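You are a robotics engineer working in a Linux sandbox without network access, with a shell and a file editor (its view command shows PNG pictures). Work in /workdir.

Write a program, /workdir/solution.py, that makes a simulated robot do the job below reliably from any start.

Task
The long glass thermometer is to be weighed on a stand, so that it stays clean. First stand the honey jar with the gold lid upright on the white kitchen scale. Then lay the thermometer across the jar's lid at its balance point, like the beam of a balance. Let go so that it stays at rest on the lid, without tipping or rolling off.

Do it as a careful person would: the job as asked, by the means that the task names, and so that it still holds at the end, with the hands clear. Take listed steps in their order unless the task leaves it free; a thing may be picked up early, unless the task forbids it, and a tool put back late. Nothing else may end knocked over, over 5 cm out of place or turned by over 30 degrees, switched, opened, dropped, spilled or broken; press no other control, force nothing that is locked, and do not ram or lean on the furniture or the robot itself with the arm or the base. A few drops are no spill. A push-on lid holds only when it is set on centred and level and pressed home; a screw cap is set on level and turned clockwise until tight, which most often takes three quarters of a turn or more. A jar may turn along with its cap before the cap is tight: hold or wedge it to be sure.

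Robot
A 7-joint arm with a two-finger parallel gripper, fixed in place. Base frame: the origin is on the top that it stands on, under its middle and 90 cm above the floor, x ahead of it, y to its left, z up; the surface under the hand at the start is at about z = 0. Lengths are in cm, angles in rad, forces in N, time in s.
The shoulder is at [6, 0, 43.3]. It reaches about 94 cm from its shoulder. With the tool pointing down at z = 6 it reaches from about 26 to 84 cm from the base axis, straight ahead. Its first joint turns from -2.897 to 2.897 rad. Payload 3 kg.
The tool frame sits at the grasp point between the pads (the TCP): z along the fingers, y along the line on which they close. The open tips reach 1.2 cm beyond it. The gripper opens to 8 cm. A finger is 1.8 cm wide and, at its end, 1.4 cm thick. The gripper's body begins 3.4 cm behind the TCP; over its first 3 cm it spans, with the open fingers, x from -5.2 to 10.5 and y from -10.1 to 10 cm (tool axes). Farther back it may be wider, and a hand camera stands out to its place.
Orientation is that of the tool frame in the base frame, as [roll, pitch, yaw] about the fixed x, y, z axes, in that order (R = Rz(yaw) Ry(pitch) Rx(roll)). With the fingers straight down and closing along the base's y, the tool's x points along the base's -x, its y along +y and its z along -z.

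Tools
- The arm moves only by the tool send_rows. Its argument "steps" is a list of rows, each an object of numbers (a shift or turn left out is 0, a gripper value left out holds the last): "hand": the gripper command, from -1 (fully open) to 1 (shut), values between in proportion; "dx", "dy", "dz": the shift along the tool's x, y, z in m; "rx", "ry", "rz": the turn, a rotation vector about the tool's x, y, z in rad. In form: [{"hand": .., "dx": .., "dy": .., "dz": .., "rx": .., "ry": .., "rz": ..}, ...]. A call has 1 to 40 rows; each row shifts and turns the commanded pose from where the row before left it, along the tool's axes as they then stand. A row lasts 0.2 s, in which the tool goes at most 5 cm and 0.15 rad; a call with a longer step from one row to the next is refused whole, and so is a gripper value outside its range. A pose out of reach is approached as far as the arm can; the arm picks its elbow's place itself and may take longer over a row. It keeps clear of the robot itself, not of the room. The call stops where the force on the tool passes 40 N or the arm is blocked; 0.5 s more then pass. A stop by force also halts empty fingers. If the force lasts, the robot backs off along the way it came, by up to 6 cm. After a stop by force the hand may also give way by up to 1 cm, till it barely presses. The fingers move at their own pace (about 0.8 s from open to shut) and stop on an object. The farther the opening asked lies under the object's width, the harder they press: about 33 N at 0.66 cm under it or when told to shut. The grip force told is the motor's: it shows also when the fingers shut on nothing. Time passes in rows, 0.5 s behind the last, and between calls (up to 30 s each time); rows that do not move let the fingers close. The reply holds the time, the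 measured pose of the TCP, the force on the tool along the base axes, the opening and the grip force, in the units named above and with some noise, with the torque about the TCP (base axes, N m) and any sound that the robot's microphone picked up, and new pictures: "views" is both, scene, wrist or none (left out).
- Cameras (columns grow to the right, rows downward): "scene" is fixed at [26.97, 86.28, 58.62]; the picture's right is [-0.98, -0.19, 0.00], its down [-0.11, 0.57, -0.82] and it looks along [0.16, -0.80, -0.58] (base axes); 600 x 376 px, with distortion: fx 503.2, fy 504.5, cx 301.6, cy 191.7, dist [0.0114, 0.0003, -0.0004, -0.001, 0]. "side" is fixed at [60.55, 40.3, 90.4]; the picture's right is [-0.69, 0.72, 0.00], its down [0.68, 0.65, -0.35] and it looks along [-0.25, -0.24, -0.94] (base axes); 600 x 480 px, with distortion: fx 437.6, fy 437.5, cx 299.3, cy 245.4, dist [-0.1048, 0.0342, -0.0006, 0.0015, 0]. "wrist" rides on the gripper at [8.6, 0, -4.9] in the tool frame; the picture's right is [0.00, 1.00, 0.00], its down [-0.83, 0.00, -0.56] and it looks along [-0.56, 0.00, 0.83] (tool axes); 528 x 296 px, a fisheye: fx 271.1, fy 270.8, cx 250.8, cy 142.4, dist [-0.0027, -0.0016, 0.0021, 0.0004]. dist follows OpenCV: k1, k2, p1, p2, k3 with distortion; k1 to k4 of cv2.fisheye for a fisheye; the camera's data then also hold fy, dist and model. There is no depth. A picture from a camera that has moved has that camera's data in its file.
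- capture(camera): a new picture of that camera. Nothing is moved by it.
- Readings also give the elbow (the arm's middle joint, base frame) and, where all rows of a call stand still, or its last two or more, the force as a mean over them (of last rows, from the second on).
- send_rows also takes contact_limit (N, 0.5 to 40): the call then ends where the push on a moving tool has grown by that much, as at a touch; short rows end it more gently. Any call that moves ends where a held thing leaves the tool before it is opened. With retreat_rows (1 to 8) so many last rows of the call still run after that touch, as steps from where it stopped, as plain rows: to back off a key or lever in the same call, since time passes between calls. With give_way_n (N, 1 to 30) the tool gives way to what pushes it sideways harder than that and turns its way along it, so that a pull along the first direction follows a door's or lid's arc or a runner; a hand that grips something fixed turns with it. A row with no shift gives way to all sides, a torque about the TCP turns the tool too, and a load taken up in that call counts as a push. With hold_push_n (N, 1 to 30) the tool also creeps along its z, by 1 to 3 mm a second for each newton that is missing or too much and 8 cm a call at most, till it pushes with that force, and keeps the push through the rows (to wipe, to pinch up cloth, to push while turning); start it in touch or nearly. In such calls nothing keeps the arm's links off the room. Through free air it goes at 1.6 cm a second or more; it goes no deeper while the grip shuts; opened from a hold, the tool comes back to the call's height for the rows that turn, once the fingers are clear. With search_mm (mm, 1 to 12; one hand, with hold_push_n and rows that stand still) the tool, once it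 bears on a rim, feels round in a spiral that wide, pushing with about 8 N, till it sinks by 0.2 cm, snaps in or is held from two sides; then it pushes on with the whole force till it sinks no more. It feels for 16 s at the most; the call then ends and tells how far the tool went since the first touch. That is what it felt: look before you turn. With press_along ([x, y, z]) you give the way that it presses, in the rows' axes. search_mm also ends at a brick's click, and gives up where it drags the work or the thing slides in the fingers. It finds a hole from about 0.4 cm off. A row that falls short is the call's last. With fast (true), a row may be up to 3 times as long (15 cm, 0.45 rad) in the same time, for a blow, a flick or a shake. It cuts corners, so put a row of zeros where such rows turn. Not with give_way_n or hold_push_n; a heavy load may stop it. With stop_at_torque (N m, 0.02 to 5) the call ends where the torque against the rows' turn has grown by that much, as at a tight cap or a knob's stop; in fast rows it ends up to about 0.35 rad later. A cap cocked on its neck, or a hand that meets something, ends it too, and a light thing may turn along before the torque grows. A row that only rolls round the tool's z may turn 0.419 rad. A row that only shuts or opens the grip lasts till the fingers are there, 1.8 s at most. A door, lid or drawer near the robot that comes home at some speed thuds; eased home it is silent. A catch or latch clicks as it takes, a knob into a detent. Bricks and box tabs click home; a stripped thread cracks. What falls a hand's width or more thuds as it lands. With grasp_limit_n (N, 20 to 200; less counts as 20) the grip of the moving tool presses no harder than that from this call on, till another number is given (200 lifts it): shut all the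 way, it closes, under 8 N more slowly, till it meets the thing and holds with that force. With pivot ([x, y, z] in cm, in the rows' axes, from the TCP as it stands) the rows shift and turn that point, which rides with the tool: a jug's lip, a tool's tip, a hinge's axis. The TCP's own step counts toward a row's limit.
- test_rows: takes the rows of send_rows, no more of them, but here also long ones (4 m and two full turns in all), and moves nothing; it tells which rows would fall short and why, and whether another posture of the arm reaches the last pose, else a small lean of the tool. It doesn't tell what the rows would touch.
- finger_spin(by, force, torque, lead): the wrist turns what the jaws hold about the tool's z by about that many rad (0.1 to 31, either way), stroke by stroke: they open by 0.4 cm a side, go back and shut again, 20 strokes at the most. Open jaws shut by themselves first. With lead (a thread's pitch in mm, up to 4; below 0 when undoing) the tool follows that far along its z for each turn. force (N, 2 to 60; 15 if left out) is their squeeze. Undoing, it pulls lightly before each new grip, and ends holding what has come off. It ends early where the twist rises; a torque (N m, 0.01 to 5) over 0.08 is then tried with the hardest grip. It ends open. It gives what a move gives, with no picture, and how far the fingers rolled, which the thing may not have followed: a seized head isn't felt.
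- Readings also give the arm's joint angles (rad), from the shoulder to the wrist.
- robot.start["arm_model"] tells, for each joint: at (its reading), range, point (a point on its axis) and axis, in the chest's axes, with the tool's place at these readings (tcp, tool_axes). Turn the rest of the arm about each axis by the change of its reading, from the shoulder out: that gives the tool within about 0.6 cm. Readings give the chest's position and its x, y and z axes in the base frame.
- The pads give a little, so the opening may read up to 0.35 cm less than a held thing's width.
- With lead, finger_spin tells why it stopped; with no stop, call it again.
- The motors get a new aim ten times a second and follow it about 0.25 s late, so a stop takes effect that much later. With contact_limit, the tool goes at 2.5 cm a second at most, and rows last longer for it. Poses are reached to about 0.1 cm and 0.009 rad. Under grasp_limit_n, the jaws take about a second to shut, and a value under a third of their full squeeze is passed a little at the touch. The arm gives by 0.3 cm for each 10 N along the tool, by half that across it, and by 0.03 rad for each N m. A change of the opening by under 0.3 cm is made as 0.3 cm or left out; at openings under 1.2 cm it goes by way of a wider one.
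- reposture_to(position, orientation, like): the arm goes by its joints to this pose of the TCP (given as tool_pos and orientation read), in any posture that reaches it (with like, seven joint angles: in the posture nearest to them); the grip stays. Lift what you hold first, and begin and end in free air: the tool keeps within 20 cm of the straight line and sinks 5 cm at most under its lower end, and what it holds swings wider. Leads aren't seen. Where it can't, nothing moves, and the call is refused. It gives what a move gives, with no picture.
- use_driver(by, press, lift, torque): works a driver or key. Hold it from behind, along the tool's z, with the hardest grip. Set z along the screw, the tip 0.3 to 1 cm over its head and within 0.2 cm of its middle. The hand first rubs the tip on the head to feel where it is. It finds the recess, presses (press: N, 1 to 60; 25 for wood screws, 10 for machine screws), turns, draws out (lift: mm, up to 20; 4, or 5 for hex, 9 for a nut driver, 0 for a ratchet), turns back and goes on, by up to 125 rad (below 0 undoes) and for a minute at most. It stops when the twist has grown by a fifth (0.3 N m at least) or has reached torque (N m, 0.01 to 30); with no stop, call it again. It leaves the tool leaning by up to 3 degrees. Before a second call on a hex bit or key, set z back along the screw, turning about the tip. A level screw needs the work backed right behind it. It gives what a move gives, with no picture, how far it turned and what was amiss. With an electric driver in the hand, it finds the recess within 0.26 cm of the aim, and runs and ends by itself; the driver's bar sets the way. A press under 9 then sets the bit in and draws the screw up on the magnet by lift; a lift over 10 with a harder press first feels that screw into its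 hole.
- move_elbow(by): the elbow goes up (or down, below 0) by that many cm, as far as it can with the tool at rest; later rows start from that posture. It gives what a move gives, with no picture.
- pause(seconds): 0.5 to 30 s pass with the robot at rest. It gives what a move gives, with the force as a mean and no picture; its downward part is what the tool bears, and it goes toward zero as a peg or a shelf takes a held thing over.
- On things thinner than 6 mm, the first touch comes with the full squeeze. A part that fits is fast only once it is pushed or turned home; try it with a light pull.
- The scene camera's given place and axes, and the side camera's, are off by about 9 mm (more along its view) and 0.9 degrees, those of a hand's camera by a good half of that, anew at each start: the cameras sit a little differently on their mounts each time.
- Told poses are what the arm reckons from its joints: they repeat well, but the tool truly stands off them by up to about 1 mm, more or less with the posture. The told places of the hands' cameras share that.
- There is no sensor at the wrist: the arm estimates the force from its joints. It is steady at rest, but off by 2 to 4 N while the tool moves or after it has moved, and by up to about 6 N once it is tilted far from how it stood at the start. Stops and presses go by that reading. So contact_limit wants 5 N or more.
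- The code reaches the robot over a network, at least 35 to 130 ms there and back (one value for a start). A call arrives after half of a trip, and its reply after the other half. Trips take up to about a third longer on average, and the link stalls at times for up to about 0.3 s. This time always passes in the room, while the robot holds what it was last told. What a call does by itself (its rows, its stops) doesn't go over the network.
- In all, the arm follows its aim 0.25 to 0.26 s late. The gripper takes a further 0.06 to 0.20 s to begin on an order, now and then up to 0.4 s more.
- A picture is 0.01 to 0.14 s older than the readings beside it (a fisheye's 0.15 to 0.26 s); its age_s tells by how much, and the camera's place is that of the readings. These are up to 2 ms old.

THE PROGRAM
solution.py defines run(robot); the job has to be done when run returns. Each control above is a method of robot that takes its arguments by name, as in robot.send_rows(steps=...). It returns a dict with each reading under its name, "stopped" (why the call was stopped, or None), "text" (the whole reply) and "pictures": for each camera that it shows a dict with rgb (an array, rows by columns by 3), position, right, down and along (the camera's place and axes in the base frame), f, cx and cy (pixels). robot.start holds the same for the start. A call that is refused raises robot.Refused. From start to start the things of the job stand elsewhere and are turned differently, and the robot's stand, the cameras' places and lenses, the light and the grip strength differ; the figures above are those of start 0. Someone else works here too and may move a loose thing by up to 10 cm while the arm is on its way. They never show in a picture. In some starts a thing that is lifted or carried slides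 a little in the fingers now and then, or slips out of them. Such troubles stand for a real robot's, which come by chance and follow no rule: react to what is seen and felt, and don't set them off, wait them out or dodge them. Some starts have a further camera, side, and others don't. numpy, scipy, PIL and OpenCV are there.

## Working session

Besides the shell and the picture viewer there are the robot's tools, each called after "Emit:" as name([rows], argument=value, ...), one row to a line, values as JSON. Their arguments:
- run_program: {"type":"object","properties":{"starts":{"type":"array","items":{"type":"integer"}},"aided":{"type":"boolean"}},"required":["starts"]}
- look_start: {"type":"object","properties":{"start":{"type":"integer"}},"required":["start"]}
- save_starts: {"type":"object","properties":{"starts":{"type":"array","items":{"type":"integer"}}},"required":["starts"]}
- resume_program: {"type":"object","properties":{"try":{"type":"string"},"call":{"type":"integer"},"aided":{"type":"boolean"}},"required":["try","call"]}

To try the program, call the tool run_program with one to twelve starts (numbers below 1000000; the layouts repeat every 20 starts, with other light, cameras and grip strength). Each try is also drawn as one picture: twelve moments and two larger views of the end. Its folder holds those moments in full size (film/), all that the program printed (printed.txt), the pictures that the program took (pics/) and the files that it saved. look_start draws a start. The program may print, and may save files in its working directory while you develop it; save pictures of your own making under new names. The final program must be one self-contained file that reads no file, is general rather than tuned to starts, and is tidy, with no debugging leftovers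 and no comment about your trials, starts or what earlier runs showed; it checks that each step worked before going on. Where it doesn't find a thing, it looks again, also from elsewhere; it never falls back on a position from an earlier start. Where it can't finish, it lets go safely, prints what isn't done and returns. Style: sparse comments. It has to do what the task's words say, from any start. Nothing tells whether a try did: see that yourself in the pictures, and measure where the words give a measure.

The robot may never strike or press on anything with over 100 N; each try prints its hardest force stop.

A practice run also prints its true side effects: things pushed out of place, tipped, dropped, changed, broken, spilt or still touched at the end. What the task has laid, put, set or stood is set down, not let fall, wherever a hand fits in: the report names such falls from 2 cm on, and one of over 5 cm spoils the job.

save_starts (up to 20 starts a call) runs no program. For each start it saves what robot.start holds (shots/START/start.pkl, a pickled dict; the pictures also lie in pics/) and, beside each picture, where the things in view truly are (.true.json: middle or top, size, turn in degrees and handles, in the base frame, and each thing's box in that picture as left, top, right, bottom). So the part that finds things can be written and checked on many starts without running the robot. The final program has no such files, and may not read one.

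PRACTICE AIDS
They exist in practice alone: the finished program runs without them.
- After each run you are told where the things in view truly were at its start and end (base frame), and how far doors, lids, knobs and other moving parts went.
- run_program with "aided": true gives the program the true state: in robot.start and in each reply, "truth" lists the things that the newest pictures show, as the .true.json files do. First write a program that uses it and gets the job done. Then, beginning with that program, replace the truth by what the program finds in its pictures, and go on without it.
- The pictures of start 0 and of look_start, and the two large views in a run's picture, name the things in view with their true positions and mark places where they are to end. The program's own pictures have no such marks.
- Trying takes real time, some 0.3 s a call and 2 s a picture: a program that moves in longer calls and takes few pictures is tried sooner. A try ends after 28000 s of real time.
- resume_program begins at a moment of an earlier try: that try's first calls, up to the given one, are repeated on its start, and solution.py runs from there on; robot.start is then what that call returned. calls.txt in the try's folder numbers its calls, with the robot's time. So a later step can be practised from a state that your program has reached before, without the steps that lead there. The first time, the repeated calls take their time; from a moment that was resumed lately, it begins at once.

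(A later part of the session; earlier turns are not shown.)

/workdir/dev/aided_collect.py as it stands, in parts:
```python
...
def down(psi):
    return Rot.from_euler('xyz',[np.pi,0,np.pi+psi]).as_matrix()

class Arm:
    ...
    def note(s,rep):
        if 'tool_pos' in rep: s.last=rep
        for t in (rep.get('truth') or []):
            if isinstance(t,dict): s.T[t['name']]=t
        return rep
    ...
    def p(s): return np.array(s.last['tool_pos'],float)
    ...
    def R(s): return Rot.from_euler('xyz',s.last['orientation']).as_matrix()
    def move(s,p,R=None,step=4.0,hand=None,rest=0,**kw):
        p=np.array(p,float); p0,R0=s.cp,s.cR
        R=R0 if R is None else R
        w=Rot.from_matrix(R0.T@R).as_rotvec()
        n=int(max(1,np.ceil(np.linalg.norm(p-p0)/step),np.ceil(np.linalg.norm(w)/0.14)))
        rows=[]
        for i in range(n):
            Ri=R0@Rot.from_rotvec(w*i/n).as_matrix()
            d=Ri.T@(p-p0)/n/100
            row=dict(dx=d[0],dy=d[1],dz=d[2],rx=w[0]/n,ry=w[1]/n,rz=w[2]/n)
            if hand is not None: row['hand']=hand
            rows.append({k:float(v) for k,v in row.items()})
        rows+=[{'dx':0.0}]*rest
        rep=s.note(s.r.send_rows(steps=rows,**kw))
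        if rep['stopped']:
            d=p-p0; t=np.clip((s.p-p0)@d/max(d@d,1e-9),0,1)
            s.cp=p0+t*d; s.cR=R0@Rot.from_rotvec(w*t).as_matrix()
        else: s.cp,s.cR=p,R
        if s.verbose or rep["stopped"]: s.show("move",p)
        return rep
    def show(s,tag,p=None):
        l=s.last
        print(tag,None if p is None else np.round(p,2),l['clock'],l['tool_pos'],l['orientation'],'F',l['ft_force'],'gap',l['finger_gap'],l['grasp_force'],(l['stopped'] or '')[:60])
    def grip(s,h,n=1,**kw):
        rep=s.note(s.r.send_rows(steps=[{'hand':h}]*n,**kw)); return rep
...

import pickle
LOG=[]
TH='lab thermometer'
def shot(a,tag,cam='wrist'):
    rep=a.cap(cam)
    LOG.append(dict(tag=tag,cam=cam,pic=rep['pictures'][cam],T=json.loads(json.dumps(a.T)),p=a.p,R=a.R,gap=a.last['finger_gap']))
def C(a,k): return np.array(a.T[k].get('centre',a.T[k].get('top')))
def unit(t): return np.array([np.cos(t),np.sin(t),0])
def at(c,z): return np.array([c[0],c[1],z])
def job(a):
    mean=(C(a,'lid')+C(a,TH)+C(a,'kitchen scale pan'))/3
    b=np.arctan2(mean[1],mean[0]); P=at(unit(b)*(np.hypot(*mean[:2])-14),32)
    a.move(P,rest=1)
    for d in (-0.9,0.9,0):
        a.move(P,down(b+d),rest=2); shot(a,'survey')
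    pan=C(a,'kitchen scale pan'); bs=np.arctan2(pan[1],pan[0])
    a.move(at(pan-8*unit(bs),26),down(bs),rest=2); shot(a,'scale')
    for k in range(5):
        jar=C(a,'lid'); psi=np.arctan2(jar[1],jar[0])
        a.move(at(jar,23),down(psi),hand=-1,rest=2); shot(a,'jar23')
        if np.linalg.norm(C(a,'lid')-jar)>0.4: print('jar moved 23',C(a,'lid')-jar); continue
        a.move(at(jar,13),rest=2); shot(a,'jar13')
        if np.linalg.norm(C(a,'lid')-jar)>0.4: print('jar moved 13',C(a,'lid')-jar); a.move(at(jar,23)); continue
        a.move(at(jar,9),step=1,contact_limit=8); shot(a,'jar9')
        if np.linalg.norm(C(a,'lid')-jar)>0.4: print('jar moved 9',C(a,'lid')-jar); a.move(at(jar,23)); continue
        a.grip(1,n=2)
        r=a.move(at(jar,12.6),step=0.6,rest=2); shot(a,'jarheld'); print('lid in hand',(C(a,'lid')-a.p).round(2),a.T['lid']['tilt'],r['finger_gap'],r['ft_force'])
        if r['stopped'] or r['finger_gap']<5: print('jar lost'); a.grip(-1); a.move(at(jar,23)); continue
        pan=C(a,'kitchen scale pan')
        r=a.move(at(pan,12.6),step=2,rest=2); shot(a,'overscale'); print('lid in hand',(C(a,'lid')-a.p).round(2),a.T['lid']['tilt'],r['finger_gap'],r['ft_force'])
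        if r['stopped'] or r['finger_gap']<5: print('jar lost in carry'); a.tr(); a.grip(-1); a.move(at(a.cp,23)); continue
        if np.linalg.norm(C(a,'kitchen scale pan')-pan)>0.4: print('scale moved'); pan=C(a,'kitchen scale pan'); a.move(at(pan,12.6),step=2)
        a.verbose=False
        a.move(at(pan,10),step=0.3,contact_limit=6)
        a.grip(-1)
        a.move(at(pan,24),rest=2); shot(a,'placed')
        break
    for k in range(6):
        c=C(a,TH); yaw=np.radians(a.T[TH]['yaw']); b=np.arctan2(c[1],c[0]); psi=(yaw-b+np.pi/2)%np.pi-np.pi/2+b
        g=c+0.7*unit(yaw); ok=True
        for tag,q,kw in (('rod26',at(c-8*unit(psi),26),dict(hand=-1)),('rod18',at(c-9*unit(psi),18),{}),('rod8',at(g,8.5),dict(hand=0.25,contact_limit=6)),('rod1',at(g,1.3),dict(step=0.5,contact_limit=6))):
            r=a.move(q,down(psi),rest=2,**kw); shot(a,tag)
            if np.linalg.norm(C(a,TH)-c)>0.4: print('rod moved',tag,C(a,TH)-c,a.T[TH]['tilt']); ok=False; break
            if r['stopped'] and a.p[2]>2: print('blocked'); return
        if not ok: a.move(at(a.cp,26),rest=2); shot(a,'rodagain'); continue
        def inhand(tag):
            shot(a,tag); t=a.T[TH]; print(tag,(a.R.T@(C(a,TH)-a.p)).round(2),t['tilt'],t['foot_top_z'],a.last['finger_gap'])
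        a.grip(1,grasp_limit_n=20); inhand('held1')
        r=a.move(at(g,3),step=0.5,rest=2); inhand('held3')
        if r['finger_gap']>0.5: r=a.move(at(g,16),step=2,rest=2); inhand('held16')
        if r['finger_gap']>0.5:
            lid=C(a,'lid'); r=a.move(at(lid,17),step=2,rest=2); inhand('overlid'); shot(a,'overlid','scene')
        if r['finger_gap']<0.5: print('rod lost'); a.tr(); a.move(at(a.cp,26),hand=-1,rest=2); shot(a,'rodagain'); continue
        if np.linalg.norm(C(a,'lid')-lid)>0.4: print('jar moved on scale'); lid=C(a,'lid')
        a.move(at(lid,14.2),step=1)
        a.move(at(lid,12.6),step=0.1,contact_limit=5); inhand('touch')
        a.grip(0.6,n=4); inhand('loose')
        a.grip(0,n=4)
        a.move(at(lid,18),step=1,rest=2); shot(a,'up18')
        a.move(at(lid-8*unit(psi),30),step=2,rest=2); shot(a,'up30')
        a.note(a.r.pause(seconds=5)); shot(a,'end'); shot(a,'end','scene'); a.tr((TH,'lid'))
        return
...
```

Emit:
run_program(starts=[5,6])

```text
start 5: the program ran to its end; ended at 37 s after 19 calls; force stops 0; side effects: none; picture: runs/008_start5/film.png
truly, at the start (base frame, cm): honey jar middle [57.2, 43.1, 4.8], turned 171.0 degrees; kitchen scale pan top [33.1, 23.5, 1.8], turned -135.0 degrees; lab thermometer middle [56.4, 25.3, 0.6], turned 29.0 degrees; lid middle [57.2, 43.1, 9.3], turned 171.0 degrees; kitchen scale tare button middle [21.8, 26.9, 1.9], slid to -0.0 (shut 0.0, open 0.2); kitchen scale middle [31.8, 24.7, 0.9], turned -135.0 degrees
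truly, at the end (base frame, cm): honey jar middle [57.2, 43.1, 4.8], turned 171.0 degrees; kitchen scale pan top [33.1, 23.5, 1.8], turned -135.0 degrees; lab thermometer middle [56.4, 25.3, 0.6], turned 29.0 degrees; lid middle [57.2, 43.1, 9.3], turned 171.0 degrees; kitchen scale middle [31.8, 24.7, 0.9], turned -135.0 degrees; kitchen scale tare button middle [21.8, 26.9, 1.9], slid to -0.0 (shut 0.0, open 0.2); narrow top drawer middle [32.5, 17.0, -15.2], slid to 0.0 (shut 0.0, open 42.0); kettle switch middle [70.2, 16.8, 3.8], turned to 0.0 degrees (shut 0.0, open 14.0)
truly, parts that move: kitchen scale tare button slides from 0 (shut) to 2 (open) mm: -0 at the start, -0 to -0 on the way, -0 at the end; kettle switch turns from 0 (shut) to 14 (open) degrees: 0 at the start, 0 to 0 on the way, 0 at the end; kettle lid turns from 0 (shut) to 82 (open) degrees: -0 at the start, -0 to -0 on the way, -0 at the end; narrow top drawer slides from 0 (shut) to 420 (open) mm: 0 at the start, 0 to 0 on the way, 0 at the end; induction plate heat dial turns from 210 (shut) to 0 (open) degrees: 210 at the start, 210 to 210 on the way, 210 at the end
 1.103] side -3.4 []
turn 7.7 err [0. 0. 0.] [1.251, -0.391, -0.641, 2.724, -0.333, 0.77, -0.571] side -7.4 []
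turn 9.6 err [-0.  0.  0.] [1.096, -0.363, -0.476, 2.735, -0.239, 0.747, 0.267] side -5.3 []
scale 11.3 err [-0.1  0.  -0. ] [1.457, -0.73, -0.981, 3.033, -0.901, 0.794, 0.723] side -16.7 []
jar 14.1 err [-3.1 -3.1  0.3] [2.859, -1.548, -1.573, 1.726, -1.552, 1.567, 0.75] side -23.2 ['out of reach, approached as far as the arm can: row 10 (row 10: joint 1 at its end (1 is at the shoulder); short by 0.7 cm and 0.0 rad)']
elbow 15.0 err [ 0. -0.  0.] [2.857, -1.529, -1.587, 1.73, -1.536, 1.552, 0.754] side -23.2 ['out of reach, approached as far as the arm can: row 1']
jar13 15.8 err [-3.  -3.2 10.2] [2.859, -1.531, -1.587, 1.724, -1.538, 1.55, 0.75] side -23.2 ['out of reach, approached as far as the arm can: row 1 (row 1: joint 1 at its end (1 is at the shoulder); short by 3.6 cm and 0.0 rad)']
over scale 20.4 err [-2.2 -2.1  7.3] [1.967, -1.368, -1.637, 2.819, -1.574, 1.358, 0.948] side -32.1 ["out of reach, approached as far as the arm can: row 17 (row 17: the arm would meet the robot's body; short by 1.5 cm and 0.0 rad)"]
move [33.  23.4 10.8] 24.4 [31.79, 22.34, 16.01] [-3.139, 0.003, -2.45] F [0.7, 1.0, -2.0] gap 8.01 0.0 stopped in row 17: the force on the tool changed by as much 
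set 24.4 err [-0.   0.1  0. ] [2.063, -1.374, -1.787, 2.751, -1.7, 1.307, 0.976] side -32.3 ["stopped in row 17: the force on the tool changed by as much as was asked; the commanded pose now lies on the row's line, as far along as the tool got"]
up 25.6 err [0.  0.1 0. ] [2.044, -1.374, -1.522, 2.731, -1.45, 1.41, 0.937] side -32.0 []
rod26 28.3 err [0. 0. 0.] [2.443, -0.96, -1.7, 2.248, -1.126, 1.119, 2.056] side -24.4 []
rod16 29.6 err [-0.  -0.1 -0.1] [2.503, -1.061, -1.97, 2.147, -1.297, 0.988, 1.976] side -24.0 []
overlid 32.2 err [ 0.   0.1 -0. ] [2.513, -0.36, -2.03, 2.761, -1.004, 0.382, 2.082] side -12.5 []
14.2 33.3 err [0.  0.1 0.5] [2.854, -0.34, -2.367, 2.742, -0.97, 0.281, 2.066] side -10.5 ['out of reach, approached as far as the arm can: row 3 (row 3: joint 1, 7 at its end (1 is at the shoulder); short by 0.5 cm and 0.0 rad)']
12.6 35.1 err [ 0.1 -0.   1.8] [2.866, -0.353, -2.388, 2.735, -1.0, 0.279, 2.079] side -10.7 ['out of reach, approached as far as the arm can: row 6 (row 6: joint 1, 7 at its end (1 is at the shoulder); short by 0.3 cm and 0.0 rad)']
up 36.6 err [ 0.  -0.1  0. ] [1.71, -0.314, -1.127, 2.826, -0.559, 0.541, 1.749] side -9.4 []

start 6: the program ran to its end; ended at 40 s after 19 calls; force stops 0; side effects: none; picture: runs/008_start6/film.png
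truly, at the start (base frame, cm): honey jar middle [54.4, 38.3, 4.8], turned -54.0 degrees; kitchen scale pan top [33.1, 23.5, 1.8], turned -135.0 degrees; lab thermometer middle [52.6, 27.3, 0.6], turned 143.0 degrees; lid middle [54.4, 38.3, 9.3], turned -54.0 degrees; kitchen scale tare button middle [21.8, 26.9, 1.9], slid to -0.0 (shut 0.0, open 0.2); kitchen scale middle [31.8, 24.8, 0.9], turned -135.0 degrees
truly, at the end (base frame, cm): honey jar middle [54.4, 38.3, 4.8], turned -54.0 degrees; kitchen scale pan top [33.1, 23.5, 1.8], turned -135.0 degrees; lab thermometer middle [52.6, 27.3, 0.6], turned 143.0 degrees; lid middle [54.4, 38.3, 9.3], turned -54.0 degrees; kitchen scale middle [31.8, 24.8, 0.9], turned -135.0 degrees; kitchen scale tare button middle [21.8, 26.9, 1.9], slid to -0.0 (shut 0.0, open 0.2); narrow top drawer middle [32.5, 17.0, -15.2], slid to 0.0 (shut 0.0, open 42.0); kettle switch middle [70.2, 16.9, 3.8], turned to 0.0 degrees (shut 0.0, open 14.0)
truly, parts that move: kitchen scale tare button slides from 0 (shut) to 2 (open) mm: -0 at the start, -0 to -0 on the way, -0 at the end; kettle switch turns from 0 (shut) to 14 (open) degrees: 0 at the start, 0 to 0 on the way, 0 at the end; kettle lid turns from 0 (shut) to 82 (open) degrees: -0 at the start, -0 to -0 on the way, -0 at the end; narrow top drawer slides from 0 (shut) to 420 (open) mm: 0 at the start, 0 to 0 on the way, 0 at the end; induction plate heat dial turns from 210 (shut) to 0 (open) degrees: 210 at the start, 210 to 210 on the way, 210 at the end
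0. ] [0.798, -0.332, -0.162, 2.74, -0.073, 0.73, 0.698] side -1.7 []
elbow 2.5 err [-0. -0.  0.] [0.796, -0.332, -0.159, 2.74, -0.077, 0.731, 0.703] side -1.7 ['out of reach, approached as far as the arm can: row 1']
turn 3.6 err [ 0.  -0.1  0. ] [0.737, -0.328, -0.096, 2.74, -0.047, 0.73, 1.023] side -1.0 []
turn 6.8 err [-0. -0.  0.] [1.044, -0.354, -0.421, 2.735, -0.211, 0.745, -0.658] side -4.7 []
turn 8.8 err [-0. -0.  0.] [0.881, -0.337, -0.25, 2.738, -0.12, 0.735, 0.182] side -2.6 []
scale 10.9 err [-0.1 -0.  -0. ] [1.459, -0.735, -0.988, 3.033, -0.904, 0.798, 0.724] side -16.9 []
jar 13.7 err [-3.1 -3.1  0.4] [2.861, -1.501, -1.604, 1.726, -1.51, 1.527, 0.75] side -23.2 ['out of reach, approached as far as the arm can: row 10 (row 10: joint 1 at its end (1 is at the shoulder); short by 0.7 cm and 0.0 rad)']
elbow 14.6 err [ 0.  -0.1 -0. ] [2.857, -1.501, -1.604, 1.728, -1.511, 1.527, 0.752] side -23.2 ['out of reach, approached as far as the arm can: row 1']
jar13 15.4 err [-3.  -3.2 10.1] [2.855, -1.527, -1.59, 1.728, -1.534, 1.546, 0.752] side -23.2 ['out of reach, approached as far as the arm can: row 1 (row 1: joint 1 at its end (1 is at the shoulder); short by 3.5 cm and 0.0 rad)']
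over scale 20.2 err [-2.1 -2.3  7.2] [1.96, -1.368, -1.641, 2.82, -1.578, 1.356, 0.942] side -32.1 ["out of reach, approached as far as the arm can: row 17 (row 17: the arm would meet the robot's body; short by 1.2 cm and 0.0 rad)"]
set 27.6 err [ 0.   0.  -0.1] [2.166, -1.419, -1.943, 2.648, -1.834, 1.264, 0.995] side -32.3 []
up 29.0 err [ 0.  -0.1 -0.1] [2.037, -1.381, -1.527, 2.733, -1.459, 1.412, 0.935] side -32.1 []
rod26 31.7 err [ 0.1 -0.1 -0.1] [2.44, -0.963, -1.702, 2.248, -1.131, 1.115, 2.056] side -24.4 []
rod16 33.1 err [ 0.1 -0.2 -0.2] [2.494, -1.08, -1.962, 2.143, -1.307, 1.004, 1.967] side -24.3 []
overlid 35.7 err [ 0.1 -0.1 -0.1] [2.512, -0.365, -2.035, 2.761, -1.005, 0.386, 2.073] side -12.6 []
14.2 36.9 err [ 0.1 -0.   0.4] [2.855, -0.344, -2.379, 2.74, -1.002, 0.276, 2.082] side -10.5 ['out of reach, approached as far as the arm can: row 3 (row 3: joint 1, 7 at its end (1 is at the shoulder); short by 0.5 cm and 0.0 rad)']
12.6 38.7 err [ 0.2 -0.1  1.7] [2.859, -0.361, -2.389, 2.731, -1.011, 0.281, 2.082] side -11.0 ['out of reach, approached as far as the arm can: row 6 (row 6: joint 1, 7 at its end (1 is at the shoulder); short by 0.3 cm and 0.0 rad)']
up 40.2 err [ 0. -0. -0.] [1.709, -0.312, -1.127, 2.827, -0.562, 0.531, 1.752] side -9.3 []
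```

```bash
cd /workdir; for d in $(ls -d runs/*|tail -2); do echo $d; head -8 $d/printed.txt | cut -c1-330; done
```

```text
runs/008_start5
start 0.0 err [0. 0. 0.] [1.429, -0.026, 0.059, 2.679, 0.003, 0.489, 1.485] side 0.0 []
to survey 2.5 err [ 0.  0. -0.] [1.014, -0.347, -0.389, 2.735, -0.192, 0.74, 0.787] side -4.2 []
elbow 3.4 err [ 0.  0. -0.] [1.012, -0.347, -0.389, 2.735, -0.194, 0.74, 0.789] side -4.2 ['out of reach, approached as far as the arm can: row 1']
turn 4.5 err [ 0.  0. -0.] [0.948, -0.34, -0.321, 2.737, -0.157, 0.735, 1.103] side -3.4 []
turn 7.7 err [0. 0. 0.] [1.251, -0.391, -0.641, 2.724, -0.333, 0.77, -0.571] side -7.4 []
turn 9.6 err [-0.  0.  0.] [1.096, -0.363, -0.476, 2.735, -0.239, 0.747, 0.267] side -5.3 []
scale 11.3 err [-0.1  0.  -0. ] [1.457, -0.73, -0.981, 3.033, -0.901, 0.794, 0.723] side -16.7 []
jar 14.1 err [-3.1 -3.1  0.3] [2.859, -1.548, -1.573, 1.726, -1.552, 1.567, 0.75] side -23.2 ['out of reach, approached as far as the arm can: row 10 (row 10: joint 1 at its end (1 is at the shoulder); short by 0.7 cm and 0.0 rad)']
runs/008_start6
start 0.0 err [0. 0. 0.] [1.019, -0.117, 0.059, 2.604, 0.01, 0.654, 1.07] side 0.3 []
to survey 1.6 err [-0.  -0.1 -0. ] [0.798, -0.332, -0.162, 2.74, -0.073, 0.73, 0.698] side -1.7 []
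elbow 2.5 err [-0. -0.  0.] [0.796, -0.332, -0.159, 2.74, -0.077, 0.731, 0.703] side -1.7 ['out of reach, approached as far as the arm can: row 1']
turn 3.6 err [ 0.  -0.1  0. ] [0.737, -0.328, -0.096, 2.74, -0.047, 0.73, 1.023] side -1.0 []
turn 6.8 err [-0. -0.  0.] [1.044, -0.354, -0.421, 2.735, -0.211, 0.745, -0.658] side -4.7 []
turn 8.8 err [-0. -0.  0.] [0.881, -0.337, -0.25, 2.738, -0.12, 0.735, 0.182] side -2.6 []
scale 10.9 err [-0.1 -0.  -0. ] [1.459, -0.735, -0.988, 3.033, -0.904, 0.798, 0.724] side -16.9 []
jar 13.7 err [-3.1 -3.1  0.4] [2.861, -1.501, -1.604, 1.726, -1.51, 1.527, 0.75] side -23.2 ['out of reach, approached as far as the arm can: row 10 (row 10: joint 1 at its end (1 is at the shoulder); short by 0.7 cm and 0.0 rad)']
```

```bash
cd /workdir; python3 - <<'E'
s=open('dev/arm_head.py').read()
s=s.replace("""        else: s.cp,s.cR=p,R
""","""        elif np.linalg.norm(s.p-p)>0.5 or 'out of reach' in rep['text']:
            s.cp,s.cR=s.p,s.R; print('SHORT',p,s.p,rep['joint angles'])
        else: s.cp,s.cR=p,R
        q=rep['joint angles']
        if abs(q[2])>0.35 or abs(q[4])>0.6: print('twist',p.round(0),q)
""")
s=s.replace("    def show(","""    def swing(s,p,psi):
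        q=s.last['joint angles']; b=np.arctan2(p[1],p[0]-6)
        t=s.last['clock']
        rep=s.note(s.r.reposture_to(position=[float(x) for x in p],orientation=[np.pi,0,float((psi+2*np.pi)%(2*np.pi)-np.pi)],like=[float(b),q[1],0,q[3],0,q[5],float(b-psi)]))
        s.cp,s.cR=np.array(p,float),down(psi)
        if s.sv: print('swing',round(rep['clock']-t,1),(s.p-p).round(2),rep['joint angles'],rep['stopped'])
    sv=True
    def show(""")
open('dev/arm_head.py','w').write(s)
b=open('dev/aided_collect.py').read()
b=b[b.index('import pickle'):]
i=b.index("    b=np.arctan2(mean[1]"); j=b.index("    for k in range(5)")
b=b[:i]+"""    b=np.arctan2(mean[1],mean[0]); P=at(unit(b)*50,32)
    for d in (2.8,1.4,0):
        a.swing(P,b+d); a.move(P,rest=1); shot(a,'survey')
    a.sv=False
"""+b[j:]
b=b.replace("""        r=a.move(at(jar,12.6),step=0.6,rest=2); shot(a,'jarheld'); print('lid in hand',(C(a,'lid')-a.p).round(2),a.T['lid']['tilt'],r['finger_gap'],r['ft_force'])
        if r['stopped'] or r['finger_gap']<5: print('jar lost'); a.grip(-1); a.move(at(jar,23)); continue
""","""        shot(a,'jargrip')
        def jh(tag,r):
            shot(a,tag); d=C(a,'lid')-a.p
            if d[2]<0: print(tag,'lid in hand',d.round(2),a.T['lid']['tilt'],r['finger_gap'],r['ft_force'])
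        r=a.move(at(jar,10.5),step=0.5,rest=2); jh('jarheld',r)
        if not(r['stopped'] or r['finger_gap']<5): r=a.move(at(jar,13.2),step=0.7,rest=2); jh('jarheld2',r)
        if r['stopped'] or r['finger_gap']<5: print('jar lost'); a.grip(-1); a.move(at(jar,23)); continue
""")
b=b.replace("""r=a.move(at(pan,12.6),step=2,rest=2); shot(a,'overscale'); print('lid in hand',(C(a,'lid')-a.p).round(2),a.T['lid']['tilt'],r['finger_gap'],r['ft_force'])""","""r=a.move(at(pan,13.2),step=1.5,rest=2); jh('overscale',r)""")
b=b.replace("a.move(at(pan,24),rest=2); shot(a,'placed')","a.move(at(pan,21),rest=2); shot(a,'placed')")
b=b.replace("shot(a,tag); t=a.T[TH]; print(tag,(a.R.T@(C(a,TH)-a.p)).round(2),t['tilt'],t['foot_top_z'],a.last['finger_gap'])",
"shot(a,tag); t=a.T[TH]; d=a.R.T@(C(a,TH)-a.p)\n            if d[2]>0.85 or abs(abs(d[0])-0.7)>0.3 or t['foot_top_z'][1]-t['foot_top_z'][0]>1.5: print(tag,d.round(2),t['tilt'],t['foot_top_z'],a.last['finger_gap'])")
b=b.replace("a.move(at(lid-8*unit(psi),30),step=2,rest=2); shot(a,'up30')","a.move(at(lid+9*unit(psi),28),step=2); a.swing(at(lid+9*unit(psi),32),psi+np.pi if psi<1.0 else psi+np.pi-0.5); a.move(a.cp,rest=1); shot(a,'up30')")
b=b.replace("r=a.move(q,down(psi),rest=2,**kw); shot(a,tag)","r=a.move(q,down(psi),rest=2,**kw); shot(a,tag)\n            if tag=='rod8': shot(a,tag,'scene')")
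b=b.replace("inhand('held3')","inhand('held3'); shot(a,'held3','scene')")
open('dev/aided_body2.py','w').write(b)
open('solution.py','w').write(s+b)
E
cat > dev/brief.sh <<'E'
for d in $(ls -d runs/*|tail -$1); do echo "## $d"; cat $d/printed.txt | grep -v 'stopped in row.*force on the tool' | cut -c1-200; done
E
```

```text
(no output)
```

Emit:
run_program(starts=[4,5,9,13,17,19], aided=true)

```text
start 4: the program ran to its end; ended at 101 s after 72 calls; force stops 0; side effects: none; picture: runs/009_start4/film.png
truly, at the start (base frame, cm): honey jar middle [56.0, 50.9, 4.8], turned -118.0 degrees; kitchen scale pan top [33.1, 23.5, 1.8], turned -135.0 degrees; lab thermometer middle [55.1, 22.6, 0.6], turned -135.0 degrees; lid middle [56.0, 50.9, 9.3], turned -118.0 degrees; kitchen scale tare button middle [21.8, 26.9, 1.9], slid to -0.0 (shut 0.0, open 0.2); kitchen scale middle [31.8, 24.8, 0.9], turned -135.0 degrees
truly, at the end (base frame, cm): honey jar middle [33.1, 23.6, 6.6], turned -117.0 degrees; kitchen scale pan top [33.1, 23.5, 1.8], turned -135.0 degrees; lab thermometer middle [33.6, 24.2, 12.3], turned -134.0 degrees; lid middle [33.1, 23.6, 11.1], turned -117.0 degrees; kitchen scale middle [31.8, 24.8, 0.9], turned -135.0 degrees; kitchen scale tare button middle [21.8, 26.9, 1.9], slid to -0.0 (shut 0.0, open 0.2); kettle switch middle [70.2, 16.9, 3.8], turned to 0.0 degrees (shut 0.0, open 14.0)
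truly, parts that move: kitchen scale tare button slides from 0 (shut) to 2 (open) mm: -0 at the start, -0 to -0 on the way, -0 at the end; kettle switch turns from 0 (shut) to 14 (open) degrees: 0 at the start, 0 to 0 on the way, 0 at the end; kettle lid turns from 0 (shut) to 82 (open) degrees: -0 at the start, -0 to -0 on the way, -0 at the end; narrow top drawer slides from 0 (shut) to 420 (open) mm: 0 at the start, 0 to 0 on the way, 0 at the end
swing 5.7 [0.04 0.05 0.01] [0.74, -0.117, -0.073, 2.524, -0.014, 0.735, -2.714] None
swing 2.7 [-0.01  0.02 -0.02] [0.637, -0.117, 0.03, 2.524, 0.003, 0.737, -1.328] None
swing 2.7 [-0.01 -0.02  0.02] [0.651, -0.119, 0.014, 2.525, 0.002, 0.735, 0.073] None
move [33.1 23.5 10. ] 34.6 [33.11, 23.62, 10.84] [-3.138, 0.0, -2.402] F [0.6, 2.6, -4.8] gap 5.89 39.1 stopped in row 10: the force on the tool changed by as much 
rod moved rod1 [1.4 8.9 0. ] 1
move [33.1 23.6 12.6] 81.9 [33.19, 23.72, 12.98] [-3.141, -0.002, -2.335] F [0.9, -0.4, -0.4] gap 0.99 17.4 stopped in row 14: the force on the tool changed by as much 
    lab thermometer ([33.6, 24.2, 12.3], -134.0, 9, [11.7, 12.9])
    lid ([33.1, 23.6, 11.1], -117.0, 0, [10.4, 11.8])

start 5: the program ran to its end; ended at 100 s after 72 calls; force stops 0; side effects: none; picture: runs/009_start5/film.png
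truly, at the start (base frame, cm): honey jar middle [57.2, 43.1, 4.8], turned 171.0 degrees; kitchen scale pan top [33.1, 23.5, 1.8], turned -135.0 degrees; lab thermometer middle [56.4, 25.3, 0.6], turned 29.0 degrees; lid middle [57.2, 43.1, 9.3], turned 171.0 degrees; kitchen scale tare button middle [21.8, 26.9, 1.9], slid to -0.0 (shut 0.0, open 0.2); kitchen scale middle [31.8, 24.7, 0.9], turned -135.0 degrees
truly, at the end (base frame, cm): honey jar middle [33.0, 23.6, 6.6], turned 170.0 degrees; kitchen scale pan top [33.1, 23.5, 1.8], turned -135.0 degrees; lab thermometer middle [32.3, 23.4, 12.3], turned 30.0 degrees; lid middle [33.0, 23.6, 11.1], turned 170.0 degrees; kitchen scale middle [31.8, 24.7, 0.9], turned -135.0 degrees; kitchen scale tare button middle [21.8, 26.9, 1.9], slid to -0.0 (shut 0.0, open 0.2); kettle switch middle [70.2, 16.8, 3.8], turned to 0.0 degrees (shut 0.0, open 14.0); kettle lid middle [77.8, 8.8, 21.5], turned to -0.0 degrees (shut 0.0, open 82.0)
truly, parts that move: kitchen scale tare button slides from 0 (shut) to 2 (open) mm: -0 at the start, -0 to -0 on the way, -0 at the end; kettle switch turns from 0 (shut) to 14 (open) degrees: 0 at the start, 0 to 0 on the way, 0 at the end; kettle lid turns from 0 (shut) to 82 (open) degrees: -0 at the start, -0 to -0 on the way, -0 at the end; narrow top drawer slides from 0 (shut) to 420 (open) mm: 0 at the start, 0 to 0 on the way, 0 at the end; induction plate heat dial turns from 210 (shut) to 0 (open) degrees: 210 at the start, 210 to 210 on the way, 210 at the end; narrow middle drawer slides from 0 (shut) to 420 (open) mm: 0 at the start, 0 to 0 on the way, 0 at the end
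swing 6.4 [-0.01 -0.    0.  ] [0.639, -0.12, -0.009, 2.527, -0.003, 0.737, -2.724] None
swing 2.7 [-0.01 -0.   -0.03] [0.541, -0.12, 0.089, 2.525, 0.017, 0.738, -1.346] None
swing 2.7 [-0.02 -0.02  0.01] [0.552, -0.122, 0.079, 2.529, 0.017, 0.733, 0.063] None
move [33.1 23.5 10. ] 34.0 [32.99, 23.62, 10.83] [3.14, -0.004, -2.496] F [3.3, 0.8, -6.2] gap 5.88 20.4 stopped in row 10: the force on the tool changed by as much 
rod moved rod1 [-4.8 -7.7  0. ] 1
move [52.21 17.95  1.3 ] 67.3 [52.11, 17.99, 1.23] [-3.142, 0.0, -2.618] F [3.3, -1.5, 1.6] gap 3.03 0.0 stopped in row 17: the force on the tool changed by as much 
move [32.9 23.6 12.6] 80.7 [32.89, 23.66, 12.98] [-3.142, 0.0, -2.618] F [2.4, 0.1, 1.0] gap 0.99 21.0 stopped in row 14: the force on the tool changed by as much 
    lab thermometer ([32.3, 23.4, 12.3], 30.0, 9, [11.7, 12.9])
    lid ([33.0, 23.6, 11.1], 170.0, 0, [10.4, 11.8])

start 9: the program ran to its end; ended at 80 s after 61 calls; force stops 0; side effects: none; picture: runs/009_start9/film.png
truly, at the start (base frame, cm): honey jar middle [54.9, 40.2, 4.8], turned -142.0 degrees; kitchen scale pan top [33.1, 23.5, 1.8], turned -135.0 degrees; lab thermometer middle [60.0, 18.7, 0.6], turned -130.0 degrees; lid middle [54.9, 40.2, 9.3], turned -142.0 degrees; stock pot lid middle [38.5, -27.2, 27.9], turned -127.0 degrees; stock pot middle [38.5, -27.2, 16.1], turned -127.0 degrees; induction plate plug middle [74.3, -27.6, 22.0], turned -135.0 degrees; induction plate middle [37.1, -25.8, 3.3], turned -135.0 degrees; induction plate cord middle [69.0, -27.2, 5.4]; kettle lid middle [77.8, 8.8, 21.5], turned to -0.0 degrees (shut 0.0, open 82.0); kettle middle [75.1, 8.2, 11.4], turned -165.0 degrees; induction plate heat dial middle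 [19.0, -19.0, 3.7], turned to 210.0 degrees (shut 210.0, open 0.0); kettle switch middle [70.2, 16.9, 3.8], turned to 0.0 degrees (shut 0.0, open 14.0); kettle base middle [78.1, 9.0, 1.2], turned -165.0 degrees
truly, at the end (base frame, cm): honey jar middle [33.1, 23.5, 6.6], turned -143.0 degrees; kitchen scale pan top [33.1, 23.5, 1.8], turned -135.0 degrees; lab thermometer middle [33.6, 24.0, 12.3], turned -130.0 degrees; lid middle [33.1, 23.5, 11.1], turned -143.0 degrees; kitchen scale middle [31.8, 24.8, 0.9], turned -135.0 degrees; kitchen scale tare button middle [21.8, 26.9, 1.9], slid to -0.0 (shut 0.0, open 0.2); kettle switch middle [70.2, 16.9, 3.8], turned to 0.0 degrees (shut 0.0, open 14.0)
truly, parts that move: kettle lid turns from 0 (shut) to 82 (open) degrees: -0 at the start, -0 to -0 on the way, -0 at the end; induction plate heat dial turns from 210 (shut) to 0 (open) degrees: 210 at the start, 210 to 210 on the way, 210 at the end; kettle switch turns from 0 (shut) to 14 (open) degrees: 0 at the start, 0 to 0 on the way, 0 at the end; kitchen scale tare button slides from 0 (shut) to 2 (open) mm: -0 at the start, -0 to -0 on the way, -0 at the end; narrow top drawer slides from 0 (shut) to 420 (open) mm: 0 at the start, 0 to 0 on the way, 0 at the end
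swing 4.0 [-0.04  0.01 -0.02] [0.541, -0.127, 0.035, 2.534, 0.0, 0.737, -2.735] None
swing 2.7 [-0.01  0.02 -0.06] [0.539, -0.126, 0.033, 2.536, 0.005, 0.73, -1.335] None
swing 2.7 [-0.02 -0.   -0.06] [0.534, -0.126, 0.04, 2.536, 0.0, 0.731, 0.07] None
move [33.1 23.5 10. ] 30.4 [33.17, 23.62, 10.79] [-3.138, -0.002, -2.508] F [-1.2, 0.2, -4.2] gap 5.81 21.7 stopped in row 10: the force on the tool changed by as much 
move [33.1 23.5 12.6] 60.8 [33.27, 23.65, 12.98] [3.14, 0.002, -2.27] F [1.2, -0.8, -0.4] gap 0.99 22.3 stopped in row 14: the force on the tool changed by as much 
    lab thermometer ([33.6, 24.0, 12.3], -130.0, 0, [11.8, 12.9])
    lid ([33.1, 23.5, 11.1], -143.0, 0, [10.4, 11.8])

start 13: the program ran to its end; ended at 87 s after 61 calls; force stops 0; side effects: none; picture: runs/009_start13/film.png
truly, at the start (base frame, cm): honey jar middle [55.6, 47.1, 4.8], turned 103.0 degrees; kitchen scale pan top [33.1, 23.5, 1.8], turned -135.0 degrees; lab thermometer middle [55.7, 17.8, 0.6], turned -116.0 degrees; lid middle [55.6, 47.1, 9.3], turned 103.0 degrees; kitchen scale middle [31.8, 24.8, 0.9], turned -135.0 degrees; kitchen scale tare button middle [21.8, 26.9, 1.9], slid to -0.0 (shut 0.0, open 0.2); kettle lid middle [77.8, 8.8, 21.5], turned to -0.0 degrees (shut 0.0, open 82.0); kettle switch middle [70.2, 16.9, 3.8], turned to 0.0 degrees (shut 0.0, open 14.0)
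truly, at the end (base frame, cm): honey jar middle [33.2, 23.5, 6.6], turned 103.0 degrees; kitchen scale pan top [33.1, 23.5, 1.8], turned -135.0 degrees; lab thermometer middle [33.6, 24.1, 12.3], turned -116.0 degrees; lid middle [33.2, 23.5, 11.1], turned 103.0 degrees; kitchen scale middle [31.8, 24.8, 0.9], turned -135.0 degrees; kitchen scale tare button middle [21.8, 26.9, 1.9], slid to -0.0 (shut 0.0, open 0.2)
truly, parts that move: kitchen scale tare button slides from 0 (shut) to 2 (open) mm: -0 at the start, -0 to -0 on the way, -0 at the end; kettle lid turns from 0 (shut) to 82 (open) degrees: -0 at the start, -0 to -0 on the way, -0 at the end; kettle switch turns from 0 (shut) to 14 (open) degrees: 0 at the start, 0 to 0 on the way, 0 at the end; narrow top drawer slides from 0 (shut) to 420 (open) mm: 0 at the start, 0 to 0 on the way, 0 at the end
swing 5.3 [-0.02  0.02  0.02] [0.66, -0.122, -0.04, 2.527, -0.005, 0.738, -2.724] None
swing 2.8 [-0.01 -0.03 -0.03] [0.559, -0.122, 0.061, 2.531, 0.01, 0.733, -1.337] None
swing 2.8 [-0.02 -0.07 -0.04] [0.548, -0.124, 0.072, 2.532, 0.01, 0.731, 0.063] None
move [33.1 23.5 10. ] 35.0 [33.26, 23.53, 10.8] [3.14, 0.0, -2.442] F [-0.4, -0.4, -4.8] gap 5.96 20.9 stopped in row 10: the force on the tool changed by as much 
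move [33.2 23.5 12.6] 67.1 [33.35, 23.43, 13.04] [-3.141, 0.002, -2.024] F [0.3, -1.0, 0.1] gap 0.99 20.4 stopped in row 14: the force on the tool changed by as much 
    lab thermometer ([33.6, 24.1, 12.3], -116.0, 9, [11.7, 12.9])
    lid ([33.2, 23.5, 11.1], 103.0, 0, [10.4, 11.8])

start 17: the program ran to its end; ended at 82 s after 61 calls; force stops 0; side effects: none; picture: runs/009_start17/film.png
truly, at the start (base frame, cm): honey jar middle [50.9, 42.7, 4.8], turned -110.0 degrees; kitchen scale pan top [33.1, 23.5, 1.8], turned -135.0 degrees; lab thermometer middle [56.7, 20.6, 0.6], turned -104.0 degrees; lid middle [50.9, 42.7, 9.3], turned -110.0 degrees; kitchen scale tare button middle [21.8, 26.9, 1.9], slid to -0.0 (shut 0.0, open 0.2); kitchen scale middle [31.8, 24.7, 0.9], turned -135.0 degrees
truly, at the end (base frame, cm): honey jar middle [33.1, 23.6, 6.6], turned -111.0 degrees; kitchen scale pan top [33.1, 23.5, 1.8], turned -135.0 degrees; lab thermometer middle [33.2, 24.4, 12.3], turned -104.0 degrees; lid middle [33.1, 23.6, 11.1], turned -111.0 degrees; kitchen scale middle [31.8, 24.7, 0.9], turned -135.0 degrees; kitchen scale tare button middle [21.8, 26.9, 1.9], slid to -0.0 (shut 0.0, open 0.2)
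truly, parts that move: kitchen scale tare button slides from 0 (shut) to 2 (open) mm: -0 at the start, -0 to -0 on the way, -0 at the end; kettle switch turns from 0 (shut) to 14 (open) degrees: 0 at the start, 0 to 0 on the way, 0 at the end; kettle lid turns from 0 (shut) to 82 (open) degrees: -0 at the start, -0 to -0 on the way, -0 at the end
swing 6.0 [-0.01  0.03  0.05] [0.675, -0.122, -0.052, 2.529, -0.016, 0.735, -2.714] None
swing 2.8 [-0.01  0.01  0.  ] [0.572, -0.122, 0.051, 2.529, 0.009, 0.735, -1.332] None
swing 2.8 [ 0.01 -0.01 -0.04] [0.585, -0.12, 0.037, 2.529, 0.014, 0.735, 0.063] None
move [33.1 23.5 10. ] 33.2 [33.14, 23.57, 10.79] [3.142, 0.0, -2.447] F [-1.0, 1.3, -0.9] gap 5.88 30.7 stopped in row 10: the force on the tool changed by as much 
move [33.1 23.6 12.6] 64.0 [33.18, 23.74, 13.02] [3.14, 0.0, -1.815] F [-0.7, 0.3, 1.9] gap 0.99 18.1 stopped in row 13: the force on the tool changed by as much 
    lab thermometer ([33.2, 24.4, 12.3], -104.0, 9, [11.7, 12.9])
    lid ([33.1, 23.6, 11.1], -111.0, 0, [10.4, 11.8])

start 19: the program ran to its end; ended at 101 s after 72 calls; force stops 0; side effects: none; picture: runs/009_start19/film.png
truly, at the start (base frame, cm): honey jar middle [61.1, 44.1, 4.8], turned 45.0 degrees; kitchen scale pan top [33.1, 23.5, 1.8], turned -135.0 degrees; lab thermometer middle [61.4, 19.1, 0.6], turned -128.0 degrees; lid middle [61.1, 44.1, 9.3], turned 45.0 degrees; kettle lid middle [77.8, 8.8, 21.5], turned to -0.0 degrees (shut 0.0, open 82.0); kitchen scale middle [31.8, 24.8, 0.9], turned -135.0 degrees; stock pot lid middle [38.5, -27.2, 27.9], turned -127.0 degrees; kettle switch middle [70.2, 16.9, 3.8], turned to 0.0 degrees (shut 0.0, open 14.0); kettle middle [75.1, 8.2, 11.4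], turned -165.0 degrees; kitchen scale tare button middle [21.8, 26.9, 1.9], slid to -0.0 (shut 0.0, open 0.2); stock pot middle [38.5, -27.2, 16.1], turned -127.0 degrees
truly, at the end (base frame, cm): honey jar middle [33.0, 23.6, 6.6], turned 44.0 degrees; kitchen scale pan top [33.1, 23.5, 1.8], turned -135.0 degrees; lab thermometer middle [33.4, 24.1, 12.3], turned -127.0 degrees; lid middle [33.0, 23.6, 11.1], turned 44.0 degrees; kitchen scale middle [31.8, 24.8, 0.9], turned -135.0 degrees; kitchen scale tare button middle [21.8, 26.9, 1.9], slid to -0.0 (shut 0.0, open 0.2); kettle switch middle [70.2, 16.9, 3.8], turned to 0.0 degrees (shut 0.0, open 14.0)
truly, parts that move: kettle lid turns from 0 (shut) to 82 (open) degrees: -0 at the start, -0 to -0 on the way, -0 at the end; kettle switch turns from 0 (shut) to 14 (open) degrees: 0 at the start, 0 to 0 on the way, 0 at the end; kitchen scale tare button slides from 0 (shut) to 2 (open) mm: -0 at the start, -0 to -0 on the way, -0 at the end; narrow top drawer slides from 0 (shut) to 420 (open) mm: 0 at the start, 0 to 0 on the way, 0 at the end
swing 4.8 [-0.03  0.    0.01] [0.517, -0.127, 0.058, 2.536, 0.012, 0.733, -2.745] None
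swing 2.8 [-0.04 -0.03 -0.04] [0.518, -0.127, 0.056, 2.534, 0.01, 0.733, -1.342] None
swing 2.7 [-0.05 -0.04 -0.02] [0.513, -0.127, 0.061, 2.536, 0.01, 0.733, 0.058] None
move [33.1 23.5 10. ] 33.9 [33.02, 23.52, 10.85] [3.14, -0.002, -2.513] F [1.1, -0.9, -3.8] gap 5.92 42.9 stopped in row 10: the force on the tool changed by as much 
rod moved rod1 [-9.6  1.7  0. ] 1
move [51.38 20.24  1.3 ] 67.3 [51.35, 20.36, 1.21] [-3.142, 0.0, -2.213] F [0.8, -0.8, 2.4] gap 2.99 0.1 stopped in row 17: the force on the tool changed by as much 
move [33.  23.6 12.6] 81.5 [32.99, 23.68, 12.98] [-3.142, 0.0, -2.213] F [-0.2, -0.9, 1.3] gap 0.99 20.2 stopped in row 13: the force on the tool changed by as much 
    lab thermometer ([33.4, 24.1, 12.3], -127.0, 9, [11.7, 12.9])
    lid ([33.0, 23.6, 11.1], 44.0, 0, [10.4, 11.8])
```

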